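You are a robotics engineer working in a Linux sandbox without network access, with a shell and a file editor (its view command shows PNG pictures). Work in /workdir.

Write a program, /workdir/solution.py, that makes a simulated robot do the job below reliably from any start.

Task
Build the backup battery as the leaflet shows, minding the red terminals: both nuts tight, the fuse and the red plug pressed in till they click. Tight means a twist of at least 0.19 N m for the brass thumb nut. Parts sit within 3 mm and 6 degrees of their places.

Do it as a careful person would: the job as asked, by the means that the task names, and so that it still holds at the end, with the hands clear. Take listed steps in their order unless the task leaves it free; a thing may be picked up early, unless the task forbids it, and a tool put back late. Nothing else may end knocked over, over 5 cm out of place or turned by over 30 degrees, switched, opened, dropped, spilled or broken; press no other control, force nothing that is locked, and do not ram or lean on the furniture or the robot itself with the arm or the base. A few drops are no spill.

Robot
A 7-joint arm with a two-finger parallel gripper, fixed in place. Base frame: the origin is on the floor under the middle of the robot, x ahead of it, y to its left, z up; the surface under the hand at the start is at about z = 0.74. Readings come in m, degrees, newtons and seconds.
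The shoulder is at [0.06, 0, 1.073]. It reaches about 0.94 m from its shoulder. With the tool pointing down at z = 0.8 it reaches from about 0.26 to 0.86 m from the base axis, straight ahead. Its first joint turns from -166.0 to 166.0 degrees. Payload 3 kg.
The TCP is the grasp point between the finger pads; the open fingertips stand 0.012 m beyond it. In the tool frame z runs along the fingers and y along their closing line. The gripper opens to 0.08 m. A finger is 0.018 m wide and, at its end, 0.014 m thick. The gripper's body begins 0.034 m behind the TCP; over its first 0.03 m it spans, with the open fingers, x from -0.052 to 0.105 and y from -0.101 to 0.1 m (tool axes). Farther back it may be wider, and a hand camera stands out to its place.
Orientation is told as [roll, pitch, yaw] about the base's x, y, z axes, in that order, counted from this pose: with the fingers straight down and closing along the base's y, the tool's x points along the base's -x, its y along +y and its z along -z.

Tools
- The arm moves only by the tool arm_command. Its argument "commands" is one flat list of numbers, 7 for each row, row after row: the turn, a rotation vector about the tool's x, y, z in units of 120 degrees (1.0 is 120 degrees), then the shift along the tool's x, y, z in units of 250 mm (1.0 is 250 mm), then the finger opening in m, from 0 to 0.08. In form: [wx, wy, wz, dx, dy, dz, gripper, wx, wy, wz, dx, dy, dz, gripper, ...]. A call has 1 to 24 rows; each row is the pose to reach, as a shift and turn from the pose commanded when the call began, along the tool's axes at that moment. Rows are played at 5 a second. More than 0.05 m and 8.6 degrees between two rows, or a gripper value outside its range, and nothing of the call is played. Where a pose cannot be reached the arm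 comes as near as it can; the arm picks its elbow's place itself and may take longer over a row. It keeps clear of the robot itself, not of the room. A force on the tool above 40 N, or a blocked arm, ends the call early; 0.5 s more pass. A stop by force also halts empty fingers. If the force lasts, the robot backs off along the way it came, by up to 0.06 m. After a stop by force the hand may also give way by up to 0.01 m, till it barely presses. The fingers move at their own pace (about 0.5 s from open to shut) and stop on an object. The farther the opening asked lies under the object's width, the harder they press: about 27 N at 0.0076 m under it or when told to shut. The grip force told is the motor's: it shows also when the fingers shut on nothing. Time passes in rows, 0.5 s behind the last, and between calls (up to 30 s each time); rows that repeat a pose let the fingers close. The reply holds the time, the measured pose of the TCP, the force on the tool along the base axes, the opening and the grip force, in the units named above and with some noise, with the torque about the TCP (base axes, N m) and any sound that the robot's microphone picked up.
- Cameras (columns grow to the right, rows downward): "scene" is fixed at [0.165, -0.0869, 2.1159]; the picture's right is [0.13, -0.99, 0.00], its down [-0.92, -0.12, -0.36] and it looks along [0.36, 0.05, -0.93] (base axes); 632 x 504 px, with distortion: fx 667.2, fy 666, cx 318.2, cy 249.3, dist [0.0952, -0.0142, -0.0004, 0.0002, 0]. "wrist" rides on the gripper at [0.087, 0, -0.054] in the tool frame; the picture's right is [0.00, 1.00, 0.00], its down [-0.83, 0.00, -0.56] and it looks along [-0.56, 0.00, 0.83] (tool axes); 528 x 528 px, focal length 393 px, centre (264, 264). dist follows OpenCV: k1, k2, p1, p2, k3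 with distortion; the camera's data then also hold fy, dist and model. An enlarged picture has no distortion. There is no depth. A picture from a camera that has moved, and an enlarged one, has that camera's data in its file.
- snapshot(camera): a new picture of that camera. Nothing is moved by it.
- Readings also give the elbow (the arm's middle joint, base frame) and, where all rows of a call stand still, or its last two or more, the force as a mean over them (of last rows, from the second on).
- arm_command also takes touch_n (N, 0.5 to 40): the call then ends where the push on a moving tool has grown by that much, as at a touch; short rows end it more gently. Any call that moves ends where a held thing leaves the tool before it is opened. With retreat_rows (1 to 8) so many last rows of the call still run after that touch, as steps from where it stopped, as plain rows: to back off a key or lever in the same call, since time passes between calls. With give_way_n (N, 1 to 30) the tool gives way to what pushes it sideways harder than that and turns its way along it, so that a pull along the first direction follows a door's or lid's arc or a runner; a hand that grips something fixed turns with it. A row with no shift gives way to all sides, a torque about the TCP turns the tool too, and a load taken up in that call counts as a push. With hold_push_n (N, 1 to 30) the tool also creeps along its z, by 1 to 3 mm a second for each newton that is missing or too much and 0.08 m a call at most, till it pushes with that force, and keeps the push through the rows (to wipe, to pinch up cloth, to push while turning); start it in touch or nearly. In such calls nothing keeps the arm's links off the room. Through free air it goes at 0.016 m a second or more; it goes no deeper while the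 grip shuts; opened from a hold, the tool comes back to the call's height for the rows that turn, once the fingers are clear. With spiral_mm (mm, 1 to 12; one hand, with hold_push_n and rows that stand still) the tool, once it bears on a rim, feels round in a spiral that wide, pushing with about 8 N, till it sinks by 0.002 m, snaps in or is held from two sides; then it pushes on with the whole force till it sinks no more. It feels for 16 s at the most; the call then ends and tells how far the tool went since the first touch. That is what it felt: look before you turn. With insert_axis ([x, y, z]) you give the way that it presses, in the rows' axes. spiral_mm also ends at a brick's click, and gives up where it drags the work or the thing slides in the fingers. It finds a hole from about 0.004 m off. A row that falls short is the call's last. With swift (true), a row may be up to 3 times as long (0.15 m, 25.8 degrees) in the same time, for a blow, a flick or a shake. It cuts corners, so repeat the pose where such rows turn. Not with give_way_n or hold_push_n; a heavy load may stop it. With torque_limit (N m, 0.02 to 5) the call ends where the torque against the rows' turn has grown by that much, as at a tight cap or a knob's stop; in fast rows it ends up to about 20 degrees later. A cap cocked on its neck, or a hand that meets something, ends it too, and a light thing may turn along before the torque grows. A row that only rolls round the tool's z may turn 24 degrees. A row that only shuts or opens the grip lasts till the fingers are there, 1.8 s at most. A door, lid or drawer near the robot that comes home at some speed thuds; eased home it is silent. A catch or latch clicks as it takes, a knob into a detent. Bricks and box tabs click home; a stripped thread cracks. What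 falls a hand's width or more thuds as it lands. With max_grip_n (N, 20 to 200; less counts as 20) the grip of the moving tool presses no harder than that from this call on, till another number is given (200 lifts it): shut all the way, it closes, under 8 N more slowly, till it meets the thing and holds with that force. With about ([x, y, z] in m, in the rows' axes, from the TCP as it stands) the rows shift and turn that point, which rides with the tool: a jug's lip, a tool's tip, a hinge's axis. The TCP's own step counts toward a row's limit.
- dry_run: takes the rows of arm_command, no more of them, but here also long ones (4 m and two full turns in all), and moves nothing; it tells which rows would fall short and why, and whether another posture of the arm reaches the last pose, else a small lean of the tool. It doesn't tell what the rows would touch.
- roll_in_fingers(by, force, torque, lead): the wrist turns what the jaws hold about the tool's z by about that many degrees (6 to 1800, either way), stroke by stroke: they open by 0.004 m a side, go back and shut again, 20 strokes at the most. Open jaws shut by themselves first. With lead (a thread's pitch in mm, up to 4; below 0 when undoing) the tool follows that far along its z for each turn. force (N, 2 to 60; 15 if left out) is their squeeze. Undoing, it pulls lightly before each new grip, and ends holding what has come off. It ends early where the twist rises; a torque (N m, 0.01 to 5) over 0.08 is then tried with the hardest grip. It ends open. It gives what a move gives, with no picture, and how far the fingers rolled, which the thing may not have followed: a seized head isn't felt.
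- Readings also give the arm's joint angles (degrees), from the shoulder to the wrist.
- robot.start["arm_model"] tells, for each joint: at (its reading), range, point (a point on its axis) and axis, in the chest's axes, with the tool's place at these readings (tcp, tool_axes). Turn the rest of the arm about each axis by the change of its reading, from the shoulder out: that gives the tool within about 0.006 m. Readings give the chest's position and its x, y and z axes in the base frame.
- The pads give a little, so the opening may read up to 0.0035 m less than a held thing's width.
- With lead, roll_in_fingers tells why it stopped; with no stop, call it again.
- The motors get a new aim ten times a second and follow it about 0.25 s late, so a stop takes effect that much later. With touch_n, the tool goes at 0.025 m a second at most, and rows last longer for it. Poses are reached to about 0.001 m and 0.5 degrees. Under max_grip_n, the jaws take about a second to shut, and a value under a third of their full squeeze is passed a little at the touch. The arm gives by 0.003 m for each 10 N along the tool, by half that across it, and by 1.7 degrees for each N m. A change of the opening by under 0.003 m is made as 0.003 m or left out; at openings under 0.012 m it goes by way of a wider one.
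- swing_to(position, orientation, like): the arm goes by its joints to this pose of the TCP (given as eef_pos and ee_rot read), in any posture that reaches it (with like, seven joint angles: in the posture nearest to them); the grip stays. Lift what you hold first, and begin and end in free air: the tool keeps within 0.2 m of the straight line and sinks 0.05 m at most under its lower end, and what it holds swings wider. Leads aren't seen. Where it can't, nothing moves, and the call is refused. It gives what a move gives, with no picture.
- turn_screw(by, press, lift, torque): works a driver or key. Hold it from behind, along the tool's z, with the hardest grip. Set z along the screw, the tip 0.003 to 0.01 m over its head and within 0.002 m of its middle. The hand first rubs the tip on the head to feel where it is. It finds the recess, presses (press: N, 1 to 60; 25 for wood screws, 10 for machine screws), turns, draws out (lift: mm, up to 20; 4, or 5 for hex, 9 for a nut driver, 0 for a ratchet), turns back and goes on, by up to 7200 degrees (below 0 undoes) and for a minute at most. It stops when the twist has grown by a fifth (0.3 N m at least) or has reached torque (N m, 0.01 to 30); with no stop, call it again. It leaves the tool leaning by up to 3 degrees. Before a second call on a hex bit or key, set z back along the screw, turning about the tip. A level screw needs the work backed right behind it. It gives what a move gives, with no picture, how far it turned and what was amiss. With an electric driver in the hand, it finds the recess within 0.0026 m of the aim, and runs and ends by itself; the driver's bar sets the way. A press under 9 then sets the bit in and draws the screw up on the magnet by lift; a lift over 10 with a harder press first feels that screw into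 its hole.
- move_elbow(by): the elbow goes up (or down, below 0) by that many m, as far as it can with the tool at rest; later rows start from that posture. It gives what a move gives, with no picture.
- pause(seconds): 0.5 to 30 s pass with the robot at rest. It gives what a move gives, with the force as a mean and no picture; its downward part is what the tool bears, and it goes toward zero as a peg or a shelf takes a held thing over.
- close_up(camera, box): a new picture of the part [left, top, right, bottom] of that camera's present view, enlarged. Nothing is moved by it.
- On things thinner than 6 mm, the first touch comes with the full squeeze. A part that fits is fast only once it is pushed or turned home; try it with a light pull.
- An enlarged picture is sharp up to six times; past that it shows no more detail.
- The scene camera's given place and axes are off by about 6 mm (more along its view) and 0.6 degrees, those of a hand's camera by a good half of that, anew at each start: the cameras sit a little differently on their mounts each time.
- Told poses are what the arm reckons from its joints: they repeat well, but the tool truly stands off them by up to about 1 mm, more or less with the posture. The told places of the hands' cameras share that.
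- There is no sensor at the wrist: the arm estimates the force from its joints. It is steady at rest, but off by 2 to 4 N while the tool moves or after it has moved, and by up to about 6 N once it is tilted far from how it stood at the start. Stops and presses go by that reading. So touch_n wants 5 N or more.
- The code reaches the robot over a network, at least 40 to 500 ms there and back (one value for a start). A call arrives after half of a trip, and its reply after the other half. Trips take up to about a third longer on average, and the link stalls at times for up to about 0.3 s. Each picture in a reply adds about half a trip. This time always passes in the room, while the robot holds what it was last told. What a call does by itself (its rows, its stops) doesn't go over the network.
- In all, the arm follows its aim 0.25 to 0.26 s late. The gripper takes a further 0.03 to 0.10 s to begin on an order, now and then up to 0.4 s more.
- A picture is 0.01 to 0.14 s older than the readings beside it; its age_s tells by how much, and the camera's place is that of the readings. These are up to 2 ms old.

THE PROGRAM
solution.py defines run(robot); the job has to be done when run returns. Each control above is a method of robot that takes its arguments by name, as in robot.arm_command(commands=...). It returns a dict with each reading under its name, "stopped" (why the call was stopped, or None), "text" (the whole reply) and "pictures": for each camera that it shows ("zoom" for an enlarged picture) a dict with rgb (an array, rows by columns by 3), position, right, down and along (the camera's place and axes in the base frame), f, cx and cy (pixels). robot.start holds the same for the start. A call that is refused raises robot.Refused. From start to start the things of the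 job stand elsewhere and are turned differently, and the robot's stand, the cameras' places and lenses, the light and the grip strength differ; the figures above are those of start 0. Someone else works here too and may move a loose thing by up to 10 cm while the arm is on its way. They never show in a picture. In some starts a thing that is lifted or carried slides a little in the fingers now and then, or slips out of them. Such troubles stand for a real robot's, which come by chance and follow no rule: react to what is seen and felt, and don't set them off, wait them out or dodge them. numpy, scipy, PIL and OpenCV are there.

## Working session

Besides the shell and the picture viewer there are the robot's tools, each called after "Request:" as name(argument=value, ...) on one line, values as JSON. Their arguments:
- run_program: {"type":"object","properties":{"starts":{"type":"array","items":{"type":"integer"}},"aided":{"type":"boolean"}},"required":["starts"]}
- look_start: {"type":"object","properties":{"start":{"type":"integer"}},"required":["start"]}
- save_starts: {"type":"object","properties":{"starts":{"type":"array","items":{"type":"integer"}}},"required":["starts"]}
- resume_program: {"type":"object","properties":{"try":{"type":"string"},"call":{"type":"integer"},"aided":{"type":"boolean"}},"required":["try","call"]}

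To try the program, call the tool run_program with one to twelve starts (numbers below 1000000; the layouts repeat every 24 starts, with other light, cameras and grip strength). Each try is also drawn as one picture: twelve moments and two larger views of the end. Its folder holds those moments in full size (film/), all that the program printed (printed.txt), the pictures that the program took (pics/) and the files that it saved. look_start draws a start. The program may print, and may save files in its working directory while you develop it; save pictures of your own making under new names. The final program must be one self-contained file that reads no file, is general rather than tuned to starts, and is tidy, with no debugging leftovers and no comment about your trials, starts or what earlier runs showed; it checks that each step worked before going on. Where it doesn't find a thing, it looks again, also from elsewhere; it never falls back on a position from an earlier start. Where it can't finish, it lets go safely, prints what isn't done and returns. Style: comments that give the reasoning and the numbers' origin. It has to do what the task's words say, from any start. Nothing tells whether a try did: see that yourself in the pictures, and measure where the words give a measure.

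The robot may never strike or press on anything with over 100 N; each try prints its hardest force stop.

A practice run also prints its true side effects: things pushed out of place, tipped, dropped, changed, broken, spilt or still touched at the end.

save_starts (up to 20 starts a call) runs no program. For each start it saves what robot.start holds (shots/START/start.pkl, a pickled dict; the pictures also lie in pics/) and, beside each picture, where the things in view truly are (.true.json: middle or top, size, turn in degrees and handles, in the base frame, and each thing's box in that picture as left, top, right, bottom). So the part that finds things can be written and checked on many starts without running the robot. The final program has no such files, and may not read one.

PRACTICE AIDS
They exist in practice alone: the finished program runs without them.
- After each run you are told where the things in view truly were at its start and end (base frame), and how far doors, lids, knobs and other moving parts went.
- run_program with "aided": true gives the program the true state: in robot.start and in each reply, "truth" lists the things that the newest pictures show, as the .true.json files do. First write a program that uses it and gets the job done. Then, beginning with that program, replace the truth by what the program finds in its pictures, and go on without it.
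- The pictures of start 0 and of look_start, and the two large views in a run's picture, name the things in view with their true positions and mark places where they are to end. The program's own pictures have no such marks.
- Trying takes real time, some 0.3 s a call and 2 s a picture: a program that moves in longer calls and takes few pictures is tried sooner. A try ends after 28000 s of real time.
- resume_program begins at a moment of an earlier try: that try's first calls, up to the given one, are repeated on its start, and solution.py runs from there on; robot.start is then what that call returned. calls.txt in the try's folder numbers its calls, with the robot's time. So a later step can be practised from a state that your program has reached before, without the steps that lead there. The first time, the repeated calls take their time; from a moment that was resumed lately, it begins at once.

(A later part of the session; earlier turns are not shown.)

View /workdir/runs/037_start12/film.png

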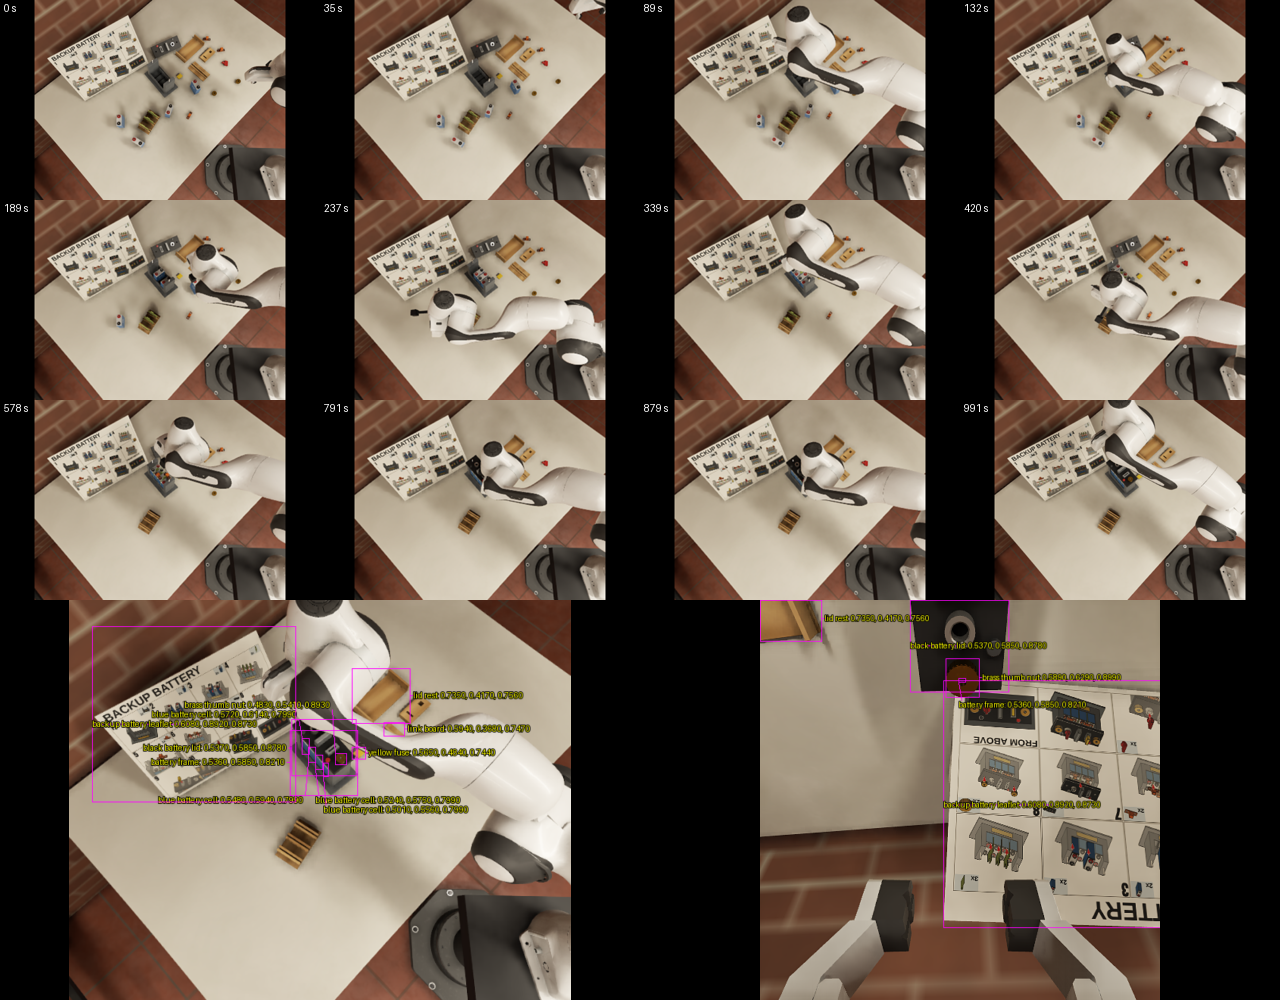

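```bash
cd /workdir; ls; wc -l src/*.py
```

```text
build.py
exp
mont.py
pics
res.sh
runs
shots
solution.py
src
src_v1
src_v2
src_v3
src_v4
src_v5
src_v6
src_v7
src_v8
src_v9
start0
tmp
   101 src/a_geom.py
    77 src/b_kin.py
    29 src/c0_colours.py
   230 src/c1_shape.py
    72 src/c2_parts.py
   229 src/d_view.py
   195 src/e_search.py
   185 src/f_hand.py
    88 src/g_arm.py
   455 src/h_bench.py
   336 src/i_plan.py
   506 src/j_job.py
  2503 total
```

```bash
cd /workdir; cat src/j_job.py
```

```text
# ---------------------------------------------------------------- the job

class Job:
    TRIES = 30  # grips and setbacks for one part
    # Where a part is aimed at, try after try (mm): the seats leave 0.5 to 1 mm a side, and chamfers as much again.
    AIMS = [(0, 0), (0, 0), (0.9, 0), (-0.9, 0), (0, 1.1), (0, -1.1)]

    def __init__(self, robot):
        self.arm = Arm(robot)
        self.bench = Bench(self.arm)
        self.planner = Planner(self.bench)
        self.done = 0  # the number of the last seat whose step is finished
        self.studied = False  # whether the parts for which there is no plan have just been looked at closely
        self.slid = np.zeros(3)  # how far the battery has been slid to make room
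        self.goal = self.arm.T  # the tool pose at which a part is to be taken or left next

    # ---- taking and leaving

    def approach(self, part, grip):
        """Hover over the place where the part is to be gripped."""
        self.goal = part.T @ grip.poses[0]
        posture = Station(self.bench, part, part.T, grip).postures[0]
        self.arm.set_jaws(max(grip.widths[0] + 14 * MM, 0.05))
        self.bench.travel(pose(p=way_up(self.goal) * HOVER) @ self.goal, posture)

    def descend(self, part, grip):
        """Go down to the part from the hovering place, with the jaws as wide as there is room for."""
        arm, bench = self.arm, self.bench
        tool, width = part.T @ grip.poses[0], grip.widths[0]
        if np.isinf(Station(bench, part, part.T, grip, room=0.5 * MM).costs[0]) or gap(arm.T, tool)[1] > 20:
            raise Setback(f"the {part.name} lies otherwise than it seemed")
        way = way_up(tool)
        openings = [ajar(width) + extra * MM * bool(width) for extra in (0, 3, 6, 10)]
        gaps = [clearance(tool, hand(o), bench.things, way * HOVER, 3 * MM)[0] for o in openings]
        arm.set_jaws(max(o for o, g in zip(openings, gaps) if g >= gaps[0] - 0.1 * MM))
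        bench.go(pose(p=way * 0.04) @ tool)
        if part not in bench.trusted and not bench.outlined(part, bench.look(part.corners, wide=False)):
            bench.trusted.append(part)
            part.views = []
            bench.go(pose(p=way * HOVER) @ tool)
            raise Setback(f"the {part.name} seems to have been moved")
        part.tried.append(grip.poses[0])
        if not (arm.feel(pose(p=way * 0.006) @ tool) and arm.feel(tool)):
            arm.move(pose(p=way * HOVER) @ tool)
            bench.recover(part)
            bench.review(part.middle)
            raise Setback(f"the fingers met something on the way to the {part.name}")
        return tool

    def seize(self, part, grip):
        arm, width = self.arm, grip.widths[0]
        tool = self.descend(part, grip)
        if part.corners[:, 2].max() < TABLE + 6 * MM:  # for a thin part the fingers bear on the table with some 3 N
            arm.move(shift(z=-min(finger.lift for finger in fingers(tool, width)) - 1 * MM) @ tool)
        arm.roll([0] * 2, [min(arm.asked, ajar(width - 2 * MM))] * 2)  # with little run-up the pads meet it gently
        arm.set_jaws(0)
        if not max(0.5 * MM, 0.5 * width - 2 * MM) < arm.opening < width + 2 * MM:
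            self.unhand(max(width, arm.opening))
            self.bench.recover(part)
            raise Setback(f"the grip on the {part.name} failed")
        return tool

    def unhand(self, width):
        arm = self.arm
        arm.set_jaws(ajar(width))
        tool, way = arm.aim, way_up(arm.aim)
        arm.feel(pose(p=way * 0.025) @ tool)
        arm.move(pose(p=way * HOVER) @ tool)  # as far as the arm reaches

    def take(self, part, grip):
        arm, bench = self.arm, self.bench
        self.approach(part, grip)
        bench.inspect(part)
        tool = self.seize(part, grip)
        bench.hold(part, inv(grip.poses[0]), min(grip.widths[0], arm.opening + 2 * MM))
        arm.feel(shift(z=0.02) @ tool)
        bench.check_hold()
        bench.go(pose(p=way_up(tool) * HOVER) @ tool)
        bench.sight_load(bench.look(bench.load().corners, wide=False))

    def shove(self, part, grip, way):
        """Move a part over the table with the shut fingertips, which bear down with some 6 N."""
        arm, bench = self.arm, self.bench
        self.approach(part, grip)
        bench.inspect(part)
        tool = self.descend(part, grip)
        arm.feel(shift(z=-0.01) @ tool, force=8)
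        arm.move(shift(z=-1.5 * MM) @ arm.T)
        arm.feel(shift(*way) @ arm.aim, force=20)
        gone = (arm.T - tool)[:3, 3] * (1, 1, 0)
        part.T = shift(*gone) @ part.T
        arm.feel(shift(*gone - 4 * MM * unit(way)) @ tool)
        self.unhand(0)
        arm.set_jaws(0.06)
        bench.recover(part)

    def slide(self, grip, way):
        """Slide the battery over the table."""
        arm, bench, frame = self.arm, self.bench, self.bench.built[0]
        self.approach(frame, grip)
        views = bench.look()
        bench.check_around(views[0])
        bench.sight_battery(views)
        bench.trusted.append(frame)
        tool, before = self.seize(frame, grip), frame.middle
        arm.feel(shift(*way) @ tool, force=25)
        bench.shift_battery(shift(*(arm.T - tool)[:2, 3]) @ frame.T)
        self.unhand(grip.widths[0])
        if bench.sight_battery(bench.look()) < 0.35:  # it may have lagged and turned
            bench.recover(frame)
        self.slid += (frame.middle - before) * (1, 1, 0)

    def look_ahead(self):
        """With its lid on, the battery is harder to slide: so now is the time, if it bars the way to a later part."""
        planner, later = self.planner, self.bench.loose("nut", "fuse", "plug")
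        try:
            for part in later:
                if not planner.within_grasp(part):
                    self.bench.recover(part)
            if not all(map(planner.within_grasp, later)):
                self.slide(*planner.make_room(lambda: all(map(planner.within_grasp, later)), (0.035,)))
        except Setback as setback:
            print(f"the battery: {setback}")

    def slide_back(self):
        """Nothing may end over 5 cm out of its place; 4 cm leave some for what the nuts' strokes drag."""
        for share in (1, 0.7, 1, 0.7):
            grip = np.linalg.norm(self.slid) > 0.04 and self.planner.slide_grip(-share * self.slid)
            try:
                if grip:
                    self.slide(grip, -share * self.slid)
            except Setback as setback:
                print(f"the battery: {setback}")

    def let_go(self):
        self.bench.check_hold()
        part = self.bench.release()
        self.unhand(self.bench.width)
        return part

    def carry_to(self, station):
        """Bring the load over the station and see that, as it is held by then, the hand has room there."""
        bench = self.bench
        self.goal = station.T @ inv(bench.in_hand)
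        bench.travel(shift(z=station.rise) @ self.goal, station.postures[0])
        views = bench.look(np.vstack([bench.load().corners, bench.held.at(station.T).corners]))
        bench.sight_load(views)
        bench.check_around(views[0])
        if not self.planner.recheck(station):
            raise Setback(f"the {bench.held.name} has shifted in the fingers")
        return views

    def put_down(self, station):
        arm, bench = self.arm, self.bench
        self.carry_to(station)
        bench.go(shift(z=0.035) @ station.T @ inv(bench.in_hand))
        if station.in_holder:
            return self.stand_up(station)
        if arm.feel(shift(z=0.004) @ station.T @ inv(bench.in_hand)):
            arm.feel(station.T @ inv(bench.in_hand))
        part = self.let_go()
        if gap(station.T, station.rest.T)[1] > 1:
            bench.recover(part)

    def set_aside(self):
        """Lower the load onto a bare spot till it or the fingers touch, however it may be held."""
        arm, bench = self.arm, self.bench
        tools = self.planner.bare_spots(bench.held)[0] @ pose(turn(np.arange(8)[:, None] * np.pi / 4 * UP) @ DOWN, 0.15 * UP)
        postures, reached = arm.kin.postures(tools)
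        k = (np.abs(postures - arm.q).max(1) + 1000 * ~reached).argmin()
        bench.travel(tools[k], postures[k])
        arm.feel(shift(z=(TIP + 2) * MM - 0.15) @ tools[k])
        return self.let_go()

    def stand_up(self, station):
        """From just over the holder, drop the load into its slot."""
        arm, bench, holder = self.arm, self.bench, self.bench.named("holder")[0]
        local, sunk = inv(holder.T) @ station.T, inv(holder.T) @ station.rest.T

        def tool(up):
            return shift(z=up) @ holder.T @ local @ inv(bench.in_hand)

        for up in (0.014, 0.009):
            views = bench.look(np.vstack([bench.load().corners, holder.corners]))
            bench.sight_load(views)
            if bench.sight_holder(views) < 0.3:
                bench.go(tool(HOVER))
                bench.recover(holder)
                raise Setback("the holder isn't where it was")
            arm.feel(tool(up))
        arm.feel(tool(0))
        bench.check_hold()
        if (arm.T - tool(0))[2, 3] > 3 * MM:
            bench.go(tool(HOVER))
            raise Setback("it won't go into the holder")
        self.let_go().T = holder.T @ sunk

    # ---- putting a part in

    def insert(self, station):
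        """Lower the load into its seat and let go. Returns the part, or None if it won't go in."""
        arm, bench, seat = self.arm, self.bench, station.seat
        stop = max(station.stop, seat.stop)

        def goal(up, x=0.0, y=0.0):
            return nearest_twin(seat.name, seat_pose(seat, bench.built) @ shift(x, y, up), station.T)

        def tool(*place):
            return goal(*place) @ inv(bench.in_hand)

        def lower(*places):
            """Tells whether the tool came within 2.5 mm of the last place's height."""
            arm.feel(*(tool(*place) for place in places))
            bench.check_hold()
            return (arm.T - tool(*places[-1]))[2, 3] < 2.5 * MM

        def sight():
            views = bench.look(np.vstack([bench.load().corners, bench.held.at(goal(seat.gate)).corners]))
            bench.sight_load(views)
            bench.sight_battery(views, seat.on)

        if bench.sight_battery(self.carry_to(station), seat.on) < 0.2:
            bench.recover(bench.built[0])
            raise Setback("the battery isn't where it was")
        past = (PILLAR_TOP - FLOOR - 10) * MM
        by_pillar = [(past + 0.06, seat.aside), (past, seat.aside), (past - 0.03, seat.aside / 3)]
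        arm.snapped = False
        if lower(*by_pillar * bool(seat.aside), (seat.gate + 0.012,)):
            for x, y in np.array(self.AIMS) * MM:
                sight()
                for _ in range(4):  # the arm lands better after a move than it corrects at rest
                    lower((seat.gate + 0.005, x, y))
                    lower((seat.gate + 0.0015, x, y))
                    if np.linalg.norm((bench.load().T - goal(0, x, y))[:2, 3]) < 0.3 * MM:
                        break
                if (lower((max(seat.gate - 0.005, stop), x, y))
                        and (seat.gate < 0.02 or lower((stop + 0.005,))) and lower((stop,))):
                    if seat.gate < 0.02:  # a small part may have swivelled in the fingers instead of going in
                        bench.sight_load(bench.look(bench.load().corners, wide=False))
                    if self.sits(bench.load(), seat, stop):
                        if station.stop < stop or seat is SEATS[-1] and arm.T[2, 2] < -0.9:
                            self.push_home(arm.aim, stop + 2 * MM)
                        part = self.let_go()
                        part.T = shift(z=seat.stop - stop) @ part.T
                        return part
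                bench.go(shift(z=max(0, (goal(seat.gate + 0.008) - bench.load().T)[2, 3])) @ arm.T)
        bench.go(shift(z=(goal(station.rise + stop) - bench.load().T)[2, 3]) @ arm.T)

    def sits(self, part, seat, stop=0.0):
        """Whether the part is in its seat, or at most stop over it, within the task's 3 mm and 6 degrees. The small
        parts on the lid are seen up to 2.5 mm too high; a nut or a fuse that isn't fast stands 6 mm higher still."""
        local = inv(seat_pose(seat, self.bench.built)) @ part.T
        skew = gap(np.eye(4), nearest_twin(part.name, local, np.eye(4)))[1]
        x, y, z = apply(local, part.shape.centre) - apply(nearest_twin(part.name, np.eye(4), local), part.shape.centre)
        return np.hypot(x, y) < 2.8 * MM and -3 * MM < z < stop + (4.2 if seat.stop else 2.8) * MM and skew < 5

    def verify(self, part, seat, stop=0.0):
        """See that the part sits, from where the hand is or else from other sides."""
        bench, views, left = self.bench, [], part.T

        def fit(start):
            part.T = start
            return adjust([part], views, bench.things, (2, 1), (2, 2, 2, 1.5, 1.5, 2)), part.T

        for attempt in range(3):
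            if attempt:
                bench.vantage(part.middle, 0.22, views)
            views = bench.look(part.corners)
            starts = [left, nearest_twin(part.name, shift(z=stop) @ seat_pose(seat, bench.built), left)]
            part.T = max(map(fit, starts), key=lambda result: result[0])[1]
            bench.sight_battery(views, seat.on)
            edges = adjust([part], views, bench.things, (1, 0.5), (1, 1, 1, 1, 1, 1))
            bench.paint(views, part)
            orient(part, views)
            if edges > 0.4 and bench.shows(part, views)[0] > 0.1 and self.sits(part, seat, stop):
                part.T = nearest_twin(part.name, part.T, seat_pose(seat, bench.built))
                return True
        part.T = left
        return False

    def choose(self, seat):
        """A plan for the next grip. Empty if, for want of one, something else was done that may help."""
        bench, planner = self.bench, self.planner
        parts = bench.loose(seat.name)
        # One that has fallen onto the battery would be in the way of the others.
        astray = [part for part in parts if (np.abs(apply(inv(bench.built[0].T), part.middle)[:2]) < (0.09, 0.045)).all()]
        plan = astray and planner.plan(astray, seat) or planner.plan(parts, seat)
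        self.studied = not (plan or self.studied and parts)
        if self.studied:  # something may have been seen wrongly
            bench.reconsider(parts)
        if plan or self.studied:
            return plan
        plan = planner.clearing(parts, seat)
        if plan:
            return plan
        push = planner.seat_open(parts[0], seat) and planner.shoving(parts)
        if push:
            self.shove(*push)
        else:
            self.slide(*planner.make_room(lambda: planner.workable(parts, seat) and planner.plan(parts, seat)))
        return ()

    def place(self, seat):
        """Get a part into the seat, by way of the table where no one grip does for both ends of the way."""
        bench, planner = self.bench, self.planner
        station, regrip, bumps = None, False, [self.arm.bumps]
        for _ in range(self.TRIES):
            try:
                if self.arm.bumps > bumps[-1]:  # something isn't as it was thought to be
                    bumps.append(self.arm.bumps)
                    if len(bumps) > 4:
                        break
                    bench.review(self.arm.T[:3, 3] * (1, 1, 0) + (TABLE + 0.04) * UP)
                if not bench.held:
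                    for part in bench.loose(seat.name):  # one that has turned out to be in stays in
                        if self.sits(part, seat, seat.stop) and self.verify(part, seat, seat.stop):
                            return part
                    plan = self.choose(seat)
                    if not plan:
                        continue
                    part, grip, station = plan
                    self.take(part, grip)
                    regrip = grip.costs[0] >= Grips.MAKESHIFT
                if bench.load_edges < 0.3:  # there is no telling how it is held
                    station, regrip = None, True
                station = station and planner.recheck(station) or planner.replan(seat, regrip)
                if not station:
                    bench.recover(self.set_aside())
                    continue
                if not station.seat:
                    self.put_down(station)
                    continue
                part = self.insert(station)
                regrip = True
                if not part:
                    raise Setback("it won't go in")
                if not self.verify(part, station.seat, seat.stop):
                    bench.recover(part)
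                    raise Setback("it doesn't sit right")
                if station.seat is seat:
                    return part
            except Setback as setback:
                print(f"{seat.label}: {setback}")
                bench.mishaps.append(self.goal)
                station = None
        raise Setback(f"{seat.label} isn't in its place")

    # ---- making a part fast

    def hover_over(self, part, turns, height):
        """Go over the part with the tool upright, where it can roll through the turns (degrees from
        the frame's y to the closing line) at this height over the part's foot. Returns the tool's axes at 0."""
        bench, kin = self.bench, self.arm.kin
        choices = []
        for half in (0, 180):
            R = rz(heading(bench.built[0].T[:3, 0]) + half) @ DOWN
            tools = np.array([pose(rz(a) @ R, part.T[:3, 3] + (height + up) * UP) for up in (0.04, 0) for a in turns])
            q = kin.postures(tools[0])[0][0]
            postures, reached = kin.solve(tools, q)
            room = min(clearance(tools, hand(0.03), bench.obstacles(*bench.built)).min(), bench.arm_room(postures).min())
            if reached.all() and room > 2 * MM:
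                choices.append((min(kin.room(postures).min(), 30) + room / MM - np.abs(q - self.arm.q).max() / 30, R, q))
        if not choices:
            raise Setback(f"the hand can't stand upright over the {part.name}")
        _, R, q = max(choices, key=lambda choice: choice[0])
        bench.travel(pose(rz(turns[0]) @ R, part.T[:3, 3] + (height + 0.04) * UP), q)
        return R

    def screw(self, nut, seat):
        """Run the nut down and tighten it. The strokes keep within 35 degrees of the frame's y, where the
        fingers clear the sockets, and their tips stay 8 mm over the nut's foot, above the terminals' caps."""
        arm, bench = self.arm, self.bench
        free, high, low = 30 * MM, (8 + TIP) * MM, (3 + TIP) * MM

        def tool(angle, height):
            return pose(rz(angle) @ R, nut.T[:3, 3] + height * UP)

        def sight():
            """Follow the nut, and the battery that the strokes drag along. Returns the way left to go."""
            views, before = bench.look(nut.corners, wide=False), nut.T
            if adjust([nut], views, bench.things, (3, 1.5, 0.8, 0.5), (0.5, 0.5, 0.01, 1.5, 1.5, 3)) < 0.35:
                nut.T = before
                raise Setback("the nut can't be made out")
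            after, nut.T = nut.T, before
            bench.shift_battery(shift(*(after - before)[:2, 3]) @ bench.built[0].T)
            nut.T = after
            return (nut.T - seat_pose(seat, bench.built))[2, 3]

        arm.set_jaws(free)
        R = self.hover_over(nut, (35, -35), high)
        bench.sight_battery(bench.look(nut.corners))
        left, stalls = sight(), 0
        if not (arm.feel(tool(35, high + 0.012)) and arm.feel(tool(35, high))):
            raise Setback("the fingers met something on the way to the nut")
        while left > 0.6 * MM:  # the height is seen to a millimetre or two; the twist tells the rest
            for _ in range(min(6, int(left / MM / LEAD * 360 / 70) + 1)):
                # Rows of 23 degrees, and a rest at each end because the arm lags behind the jaws.
                bench.go(tool(35, high))
                if stalls:  # the thread hasn't caught: bear on it with some 5 N
                    arm.set_jaws(0)
                    arm.move(tool(35, high - 1.5 * MM))
                if not arm.roll([0, 0, 23, 46, 70, 70, 70, 70, 46, 23, 0], [0] * 7 + [free] * 4):
                    raise Setback(f"a stroke was stopped: {arm.state['stopped']}")
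                nut.T = shift(z=-LEAD * MM * 70 / 360) @ nut.T
            before, left = left, sight()
            stalls = stalls + 1 if before - left < 0.35 * MM else 0
            if stalls and left < 3 * MM:
                break
            if stalls > 2:
                raise Setback("the nut doesn't run down")
        # The pads hold best with the whole knurl between them; that low, they have to keep to the side
        # away from the cap. The twist is felt to about 0.1 N m only, so it has to pass 0.22 N m in four of
        # five strokes, and each of them goes on while the pads slip, which they do at about 0.3 N m.
        start, tight = 30 * (seat.T[0, 3] < 0), []
        while sum(tight[-5:]) < 4:
            if len(tight) == 32:
                raise Setback("the nut doesn't get tight")
            bench.go(tool(start, high))
            if len(tight) % 4 == 0:
                sight()
            arm.feel(tool(start, low))
            arm.set_jaws(0)
            tight.append(not arm.roll(range(5, 31, 5), torque_limit=0.22))
            if tight[-1]:
                arm.roll(np.linspace(0, gap(arm.T, tool(start - 30, low))[1], 5)[1:])
            arm.set_jaws(free)
        arm.feel(shift(z=0.025) @ arm.aim)

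    def push_home(self, tool, travel):
        """Push down from the tool pose, 1.5 mm (5 N) more at a time, till the catch is heard. Catches take
        25 N at the most, so one that has borne 31 N in silence was home already. Returns the way gone."""
        arm, unloaded = self.arm, self.arm.state["wrist_force"][2]
        for depth in np.arange(0, 20, 1.5) * MM:
            moved = arm.play(arm.aim, [shift(z=-depth) @ tool])
            gone = (tool - arm.T)[2, 3]
            if not moved or arm.snapped or gone > travel or arm.state["wrist_force"][2] - unloaded > 31:
                break
        arm.play(arm.aim, [shift(z=1 * MM - gone) @ tool])
        return gone

    def press(self, part):
        """Press the part home with the shut fingertips."""
        arm = self.arm
        top = part.shape.corners[:, 2].max() + TIP * MM
        arm.set_jaws(0)
        tool = pose(self.hover_over(part, (0,), top), part.T[:3, 3] + top * UP)
        arm.feel(shift(z=0.012) @ tool)
        arm.feel(shift(z=0.003) @ tool)
        part.T = shift(z=-self.push_home(tool, 0.012)) @ part.T
        self.bench.go(shift(z=0.05) @ tool)
        arm.set_jaws(0.05)

    def fasten(self, part, seat):
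        for _ in range(3):
            try:
                if part.name == "nut":
                    self.screw(part, seat)
                elif not self.arm.snapped:
                    self.press(part)
                if self.verify(part, seat):
                    return
                self.arm.snapped = False
            except Setback as setback:
                print(f"{seat.label}: {setback}")
                self.arm.set_jaws(0.032)
                self.arm.move(shift(z=0.04) @ self.arm.T)
        raise Setback(f"{seat.label} isn't fast")

    # ---- from first to last

    def build(self):
        self.bench.survey()
        for seat in SEATS[self.done + 1:]:
            if seat.name == "lid":
                self.look_ahead()
            part = self.place(seat)
            self.bench.built.append(part)
            if seat.stop:
                self.fasten(part, seat)
            self.done += 1
            self.slide_back()

    def withdraw(self):
        """Put down what is still held, if need be right where it is, and take the hand away."""
        arm, bench = self.arm, self.bench
        try:
            if bench.held:
                self.set_aside()
        except Setback:
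            if bench.held:
                arm.feel(shift(z=-bench.load().lift) @ arm.T)
                self.let_go()
        arm.move(*bench.loft(arm.T, arm.q, 0.28)[:2])


def run(robot):
    job = Job(robot)
    for stage in (job.build, job.withdraw):
        try:
            stage()
        except Setback as setback:
            print(f"Given up: {setback}.")
    missing = [seat.label for seat in SEATS[job.done + 1:]]
    print(f"Not done: {', '.join(missing)}." if missing else "The battery is built.")
```

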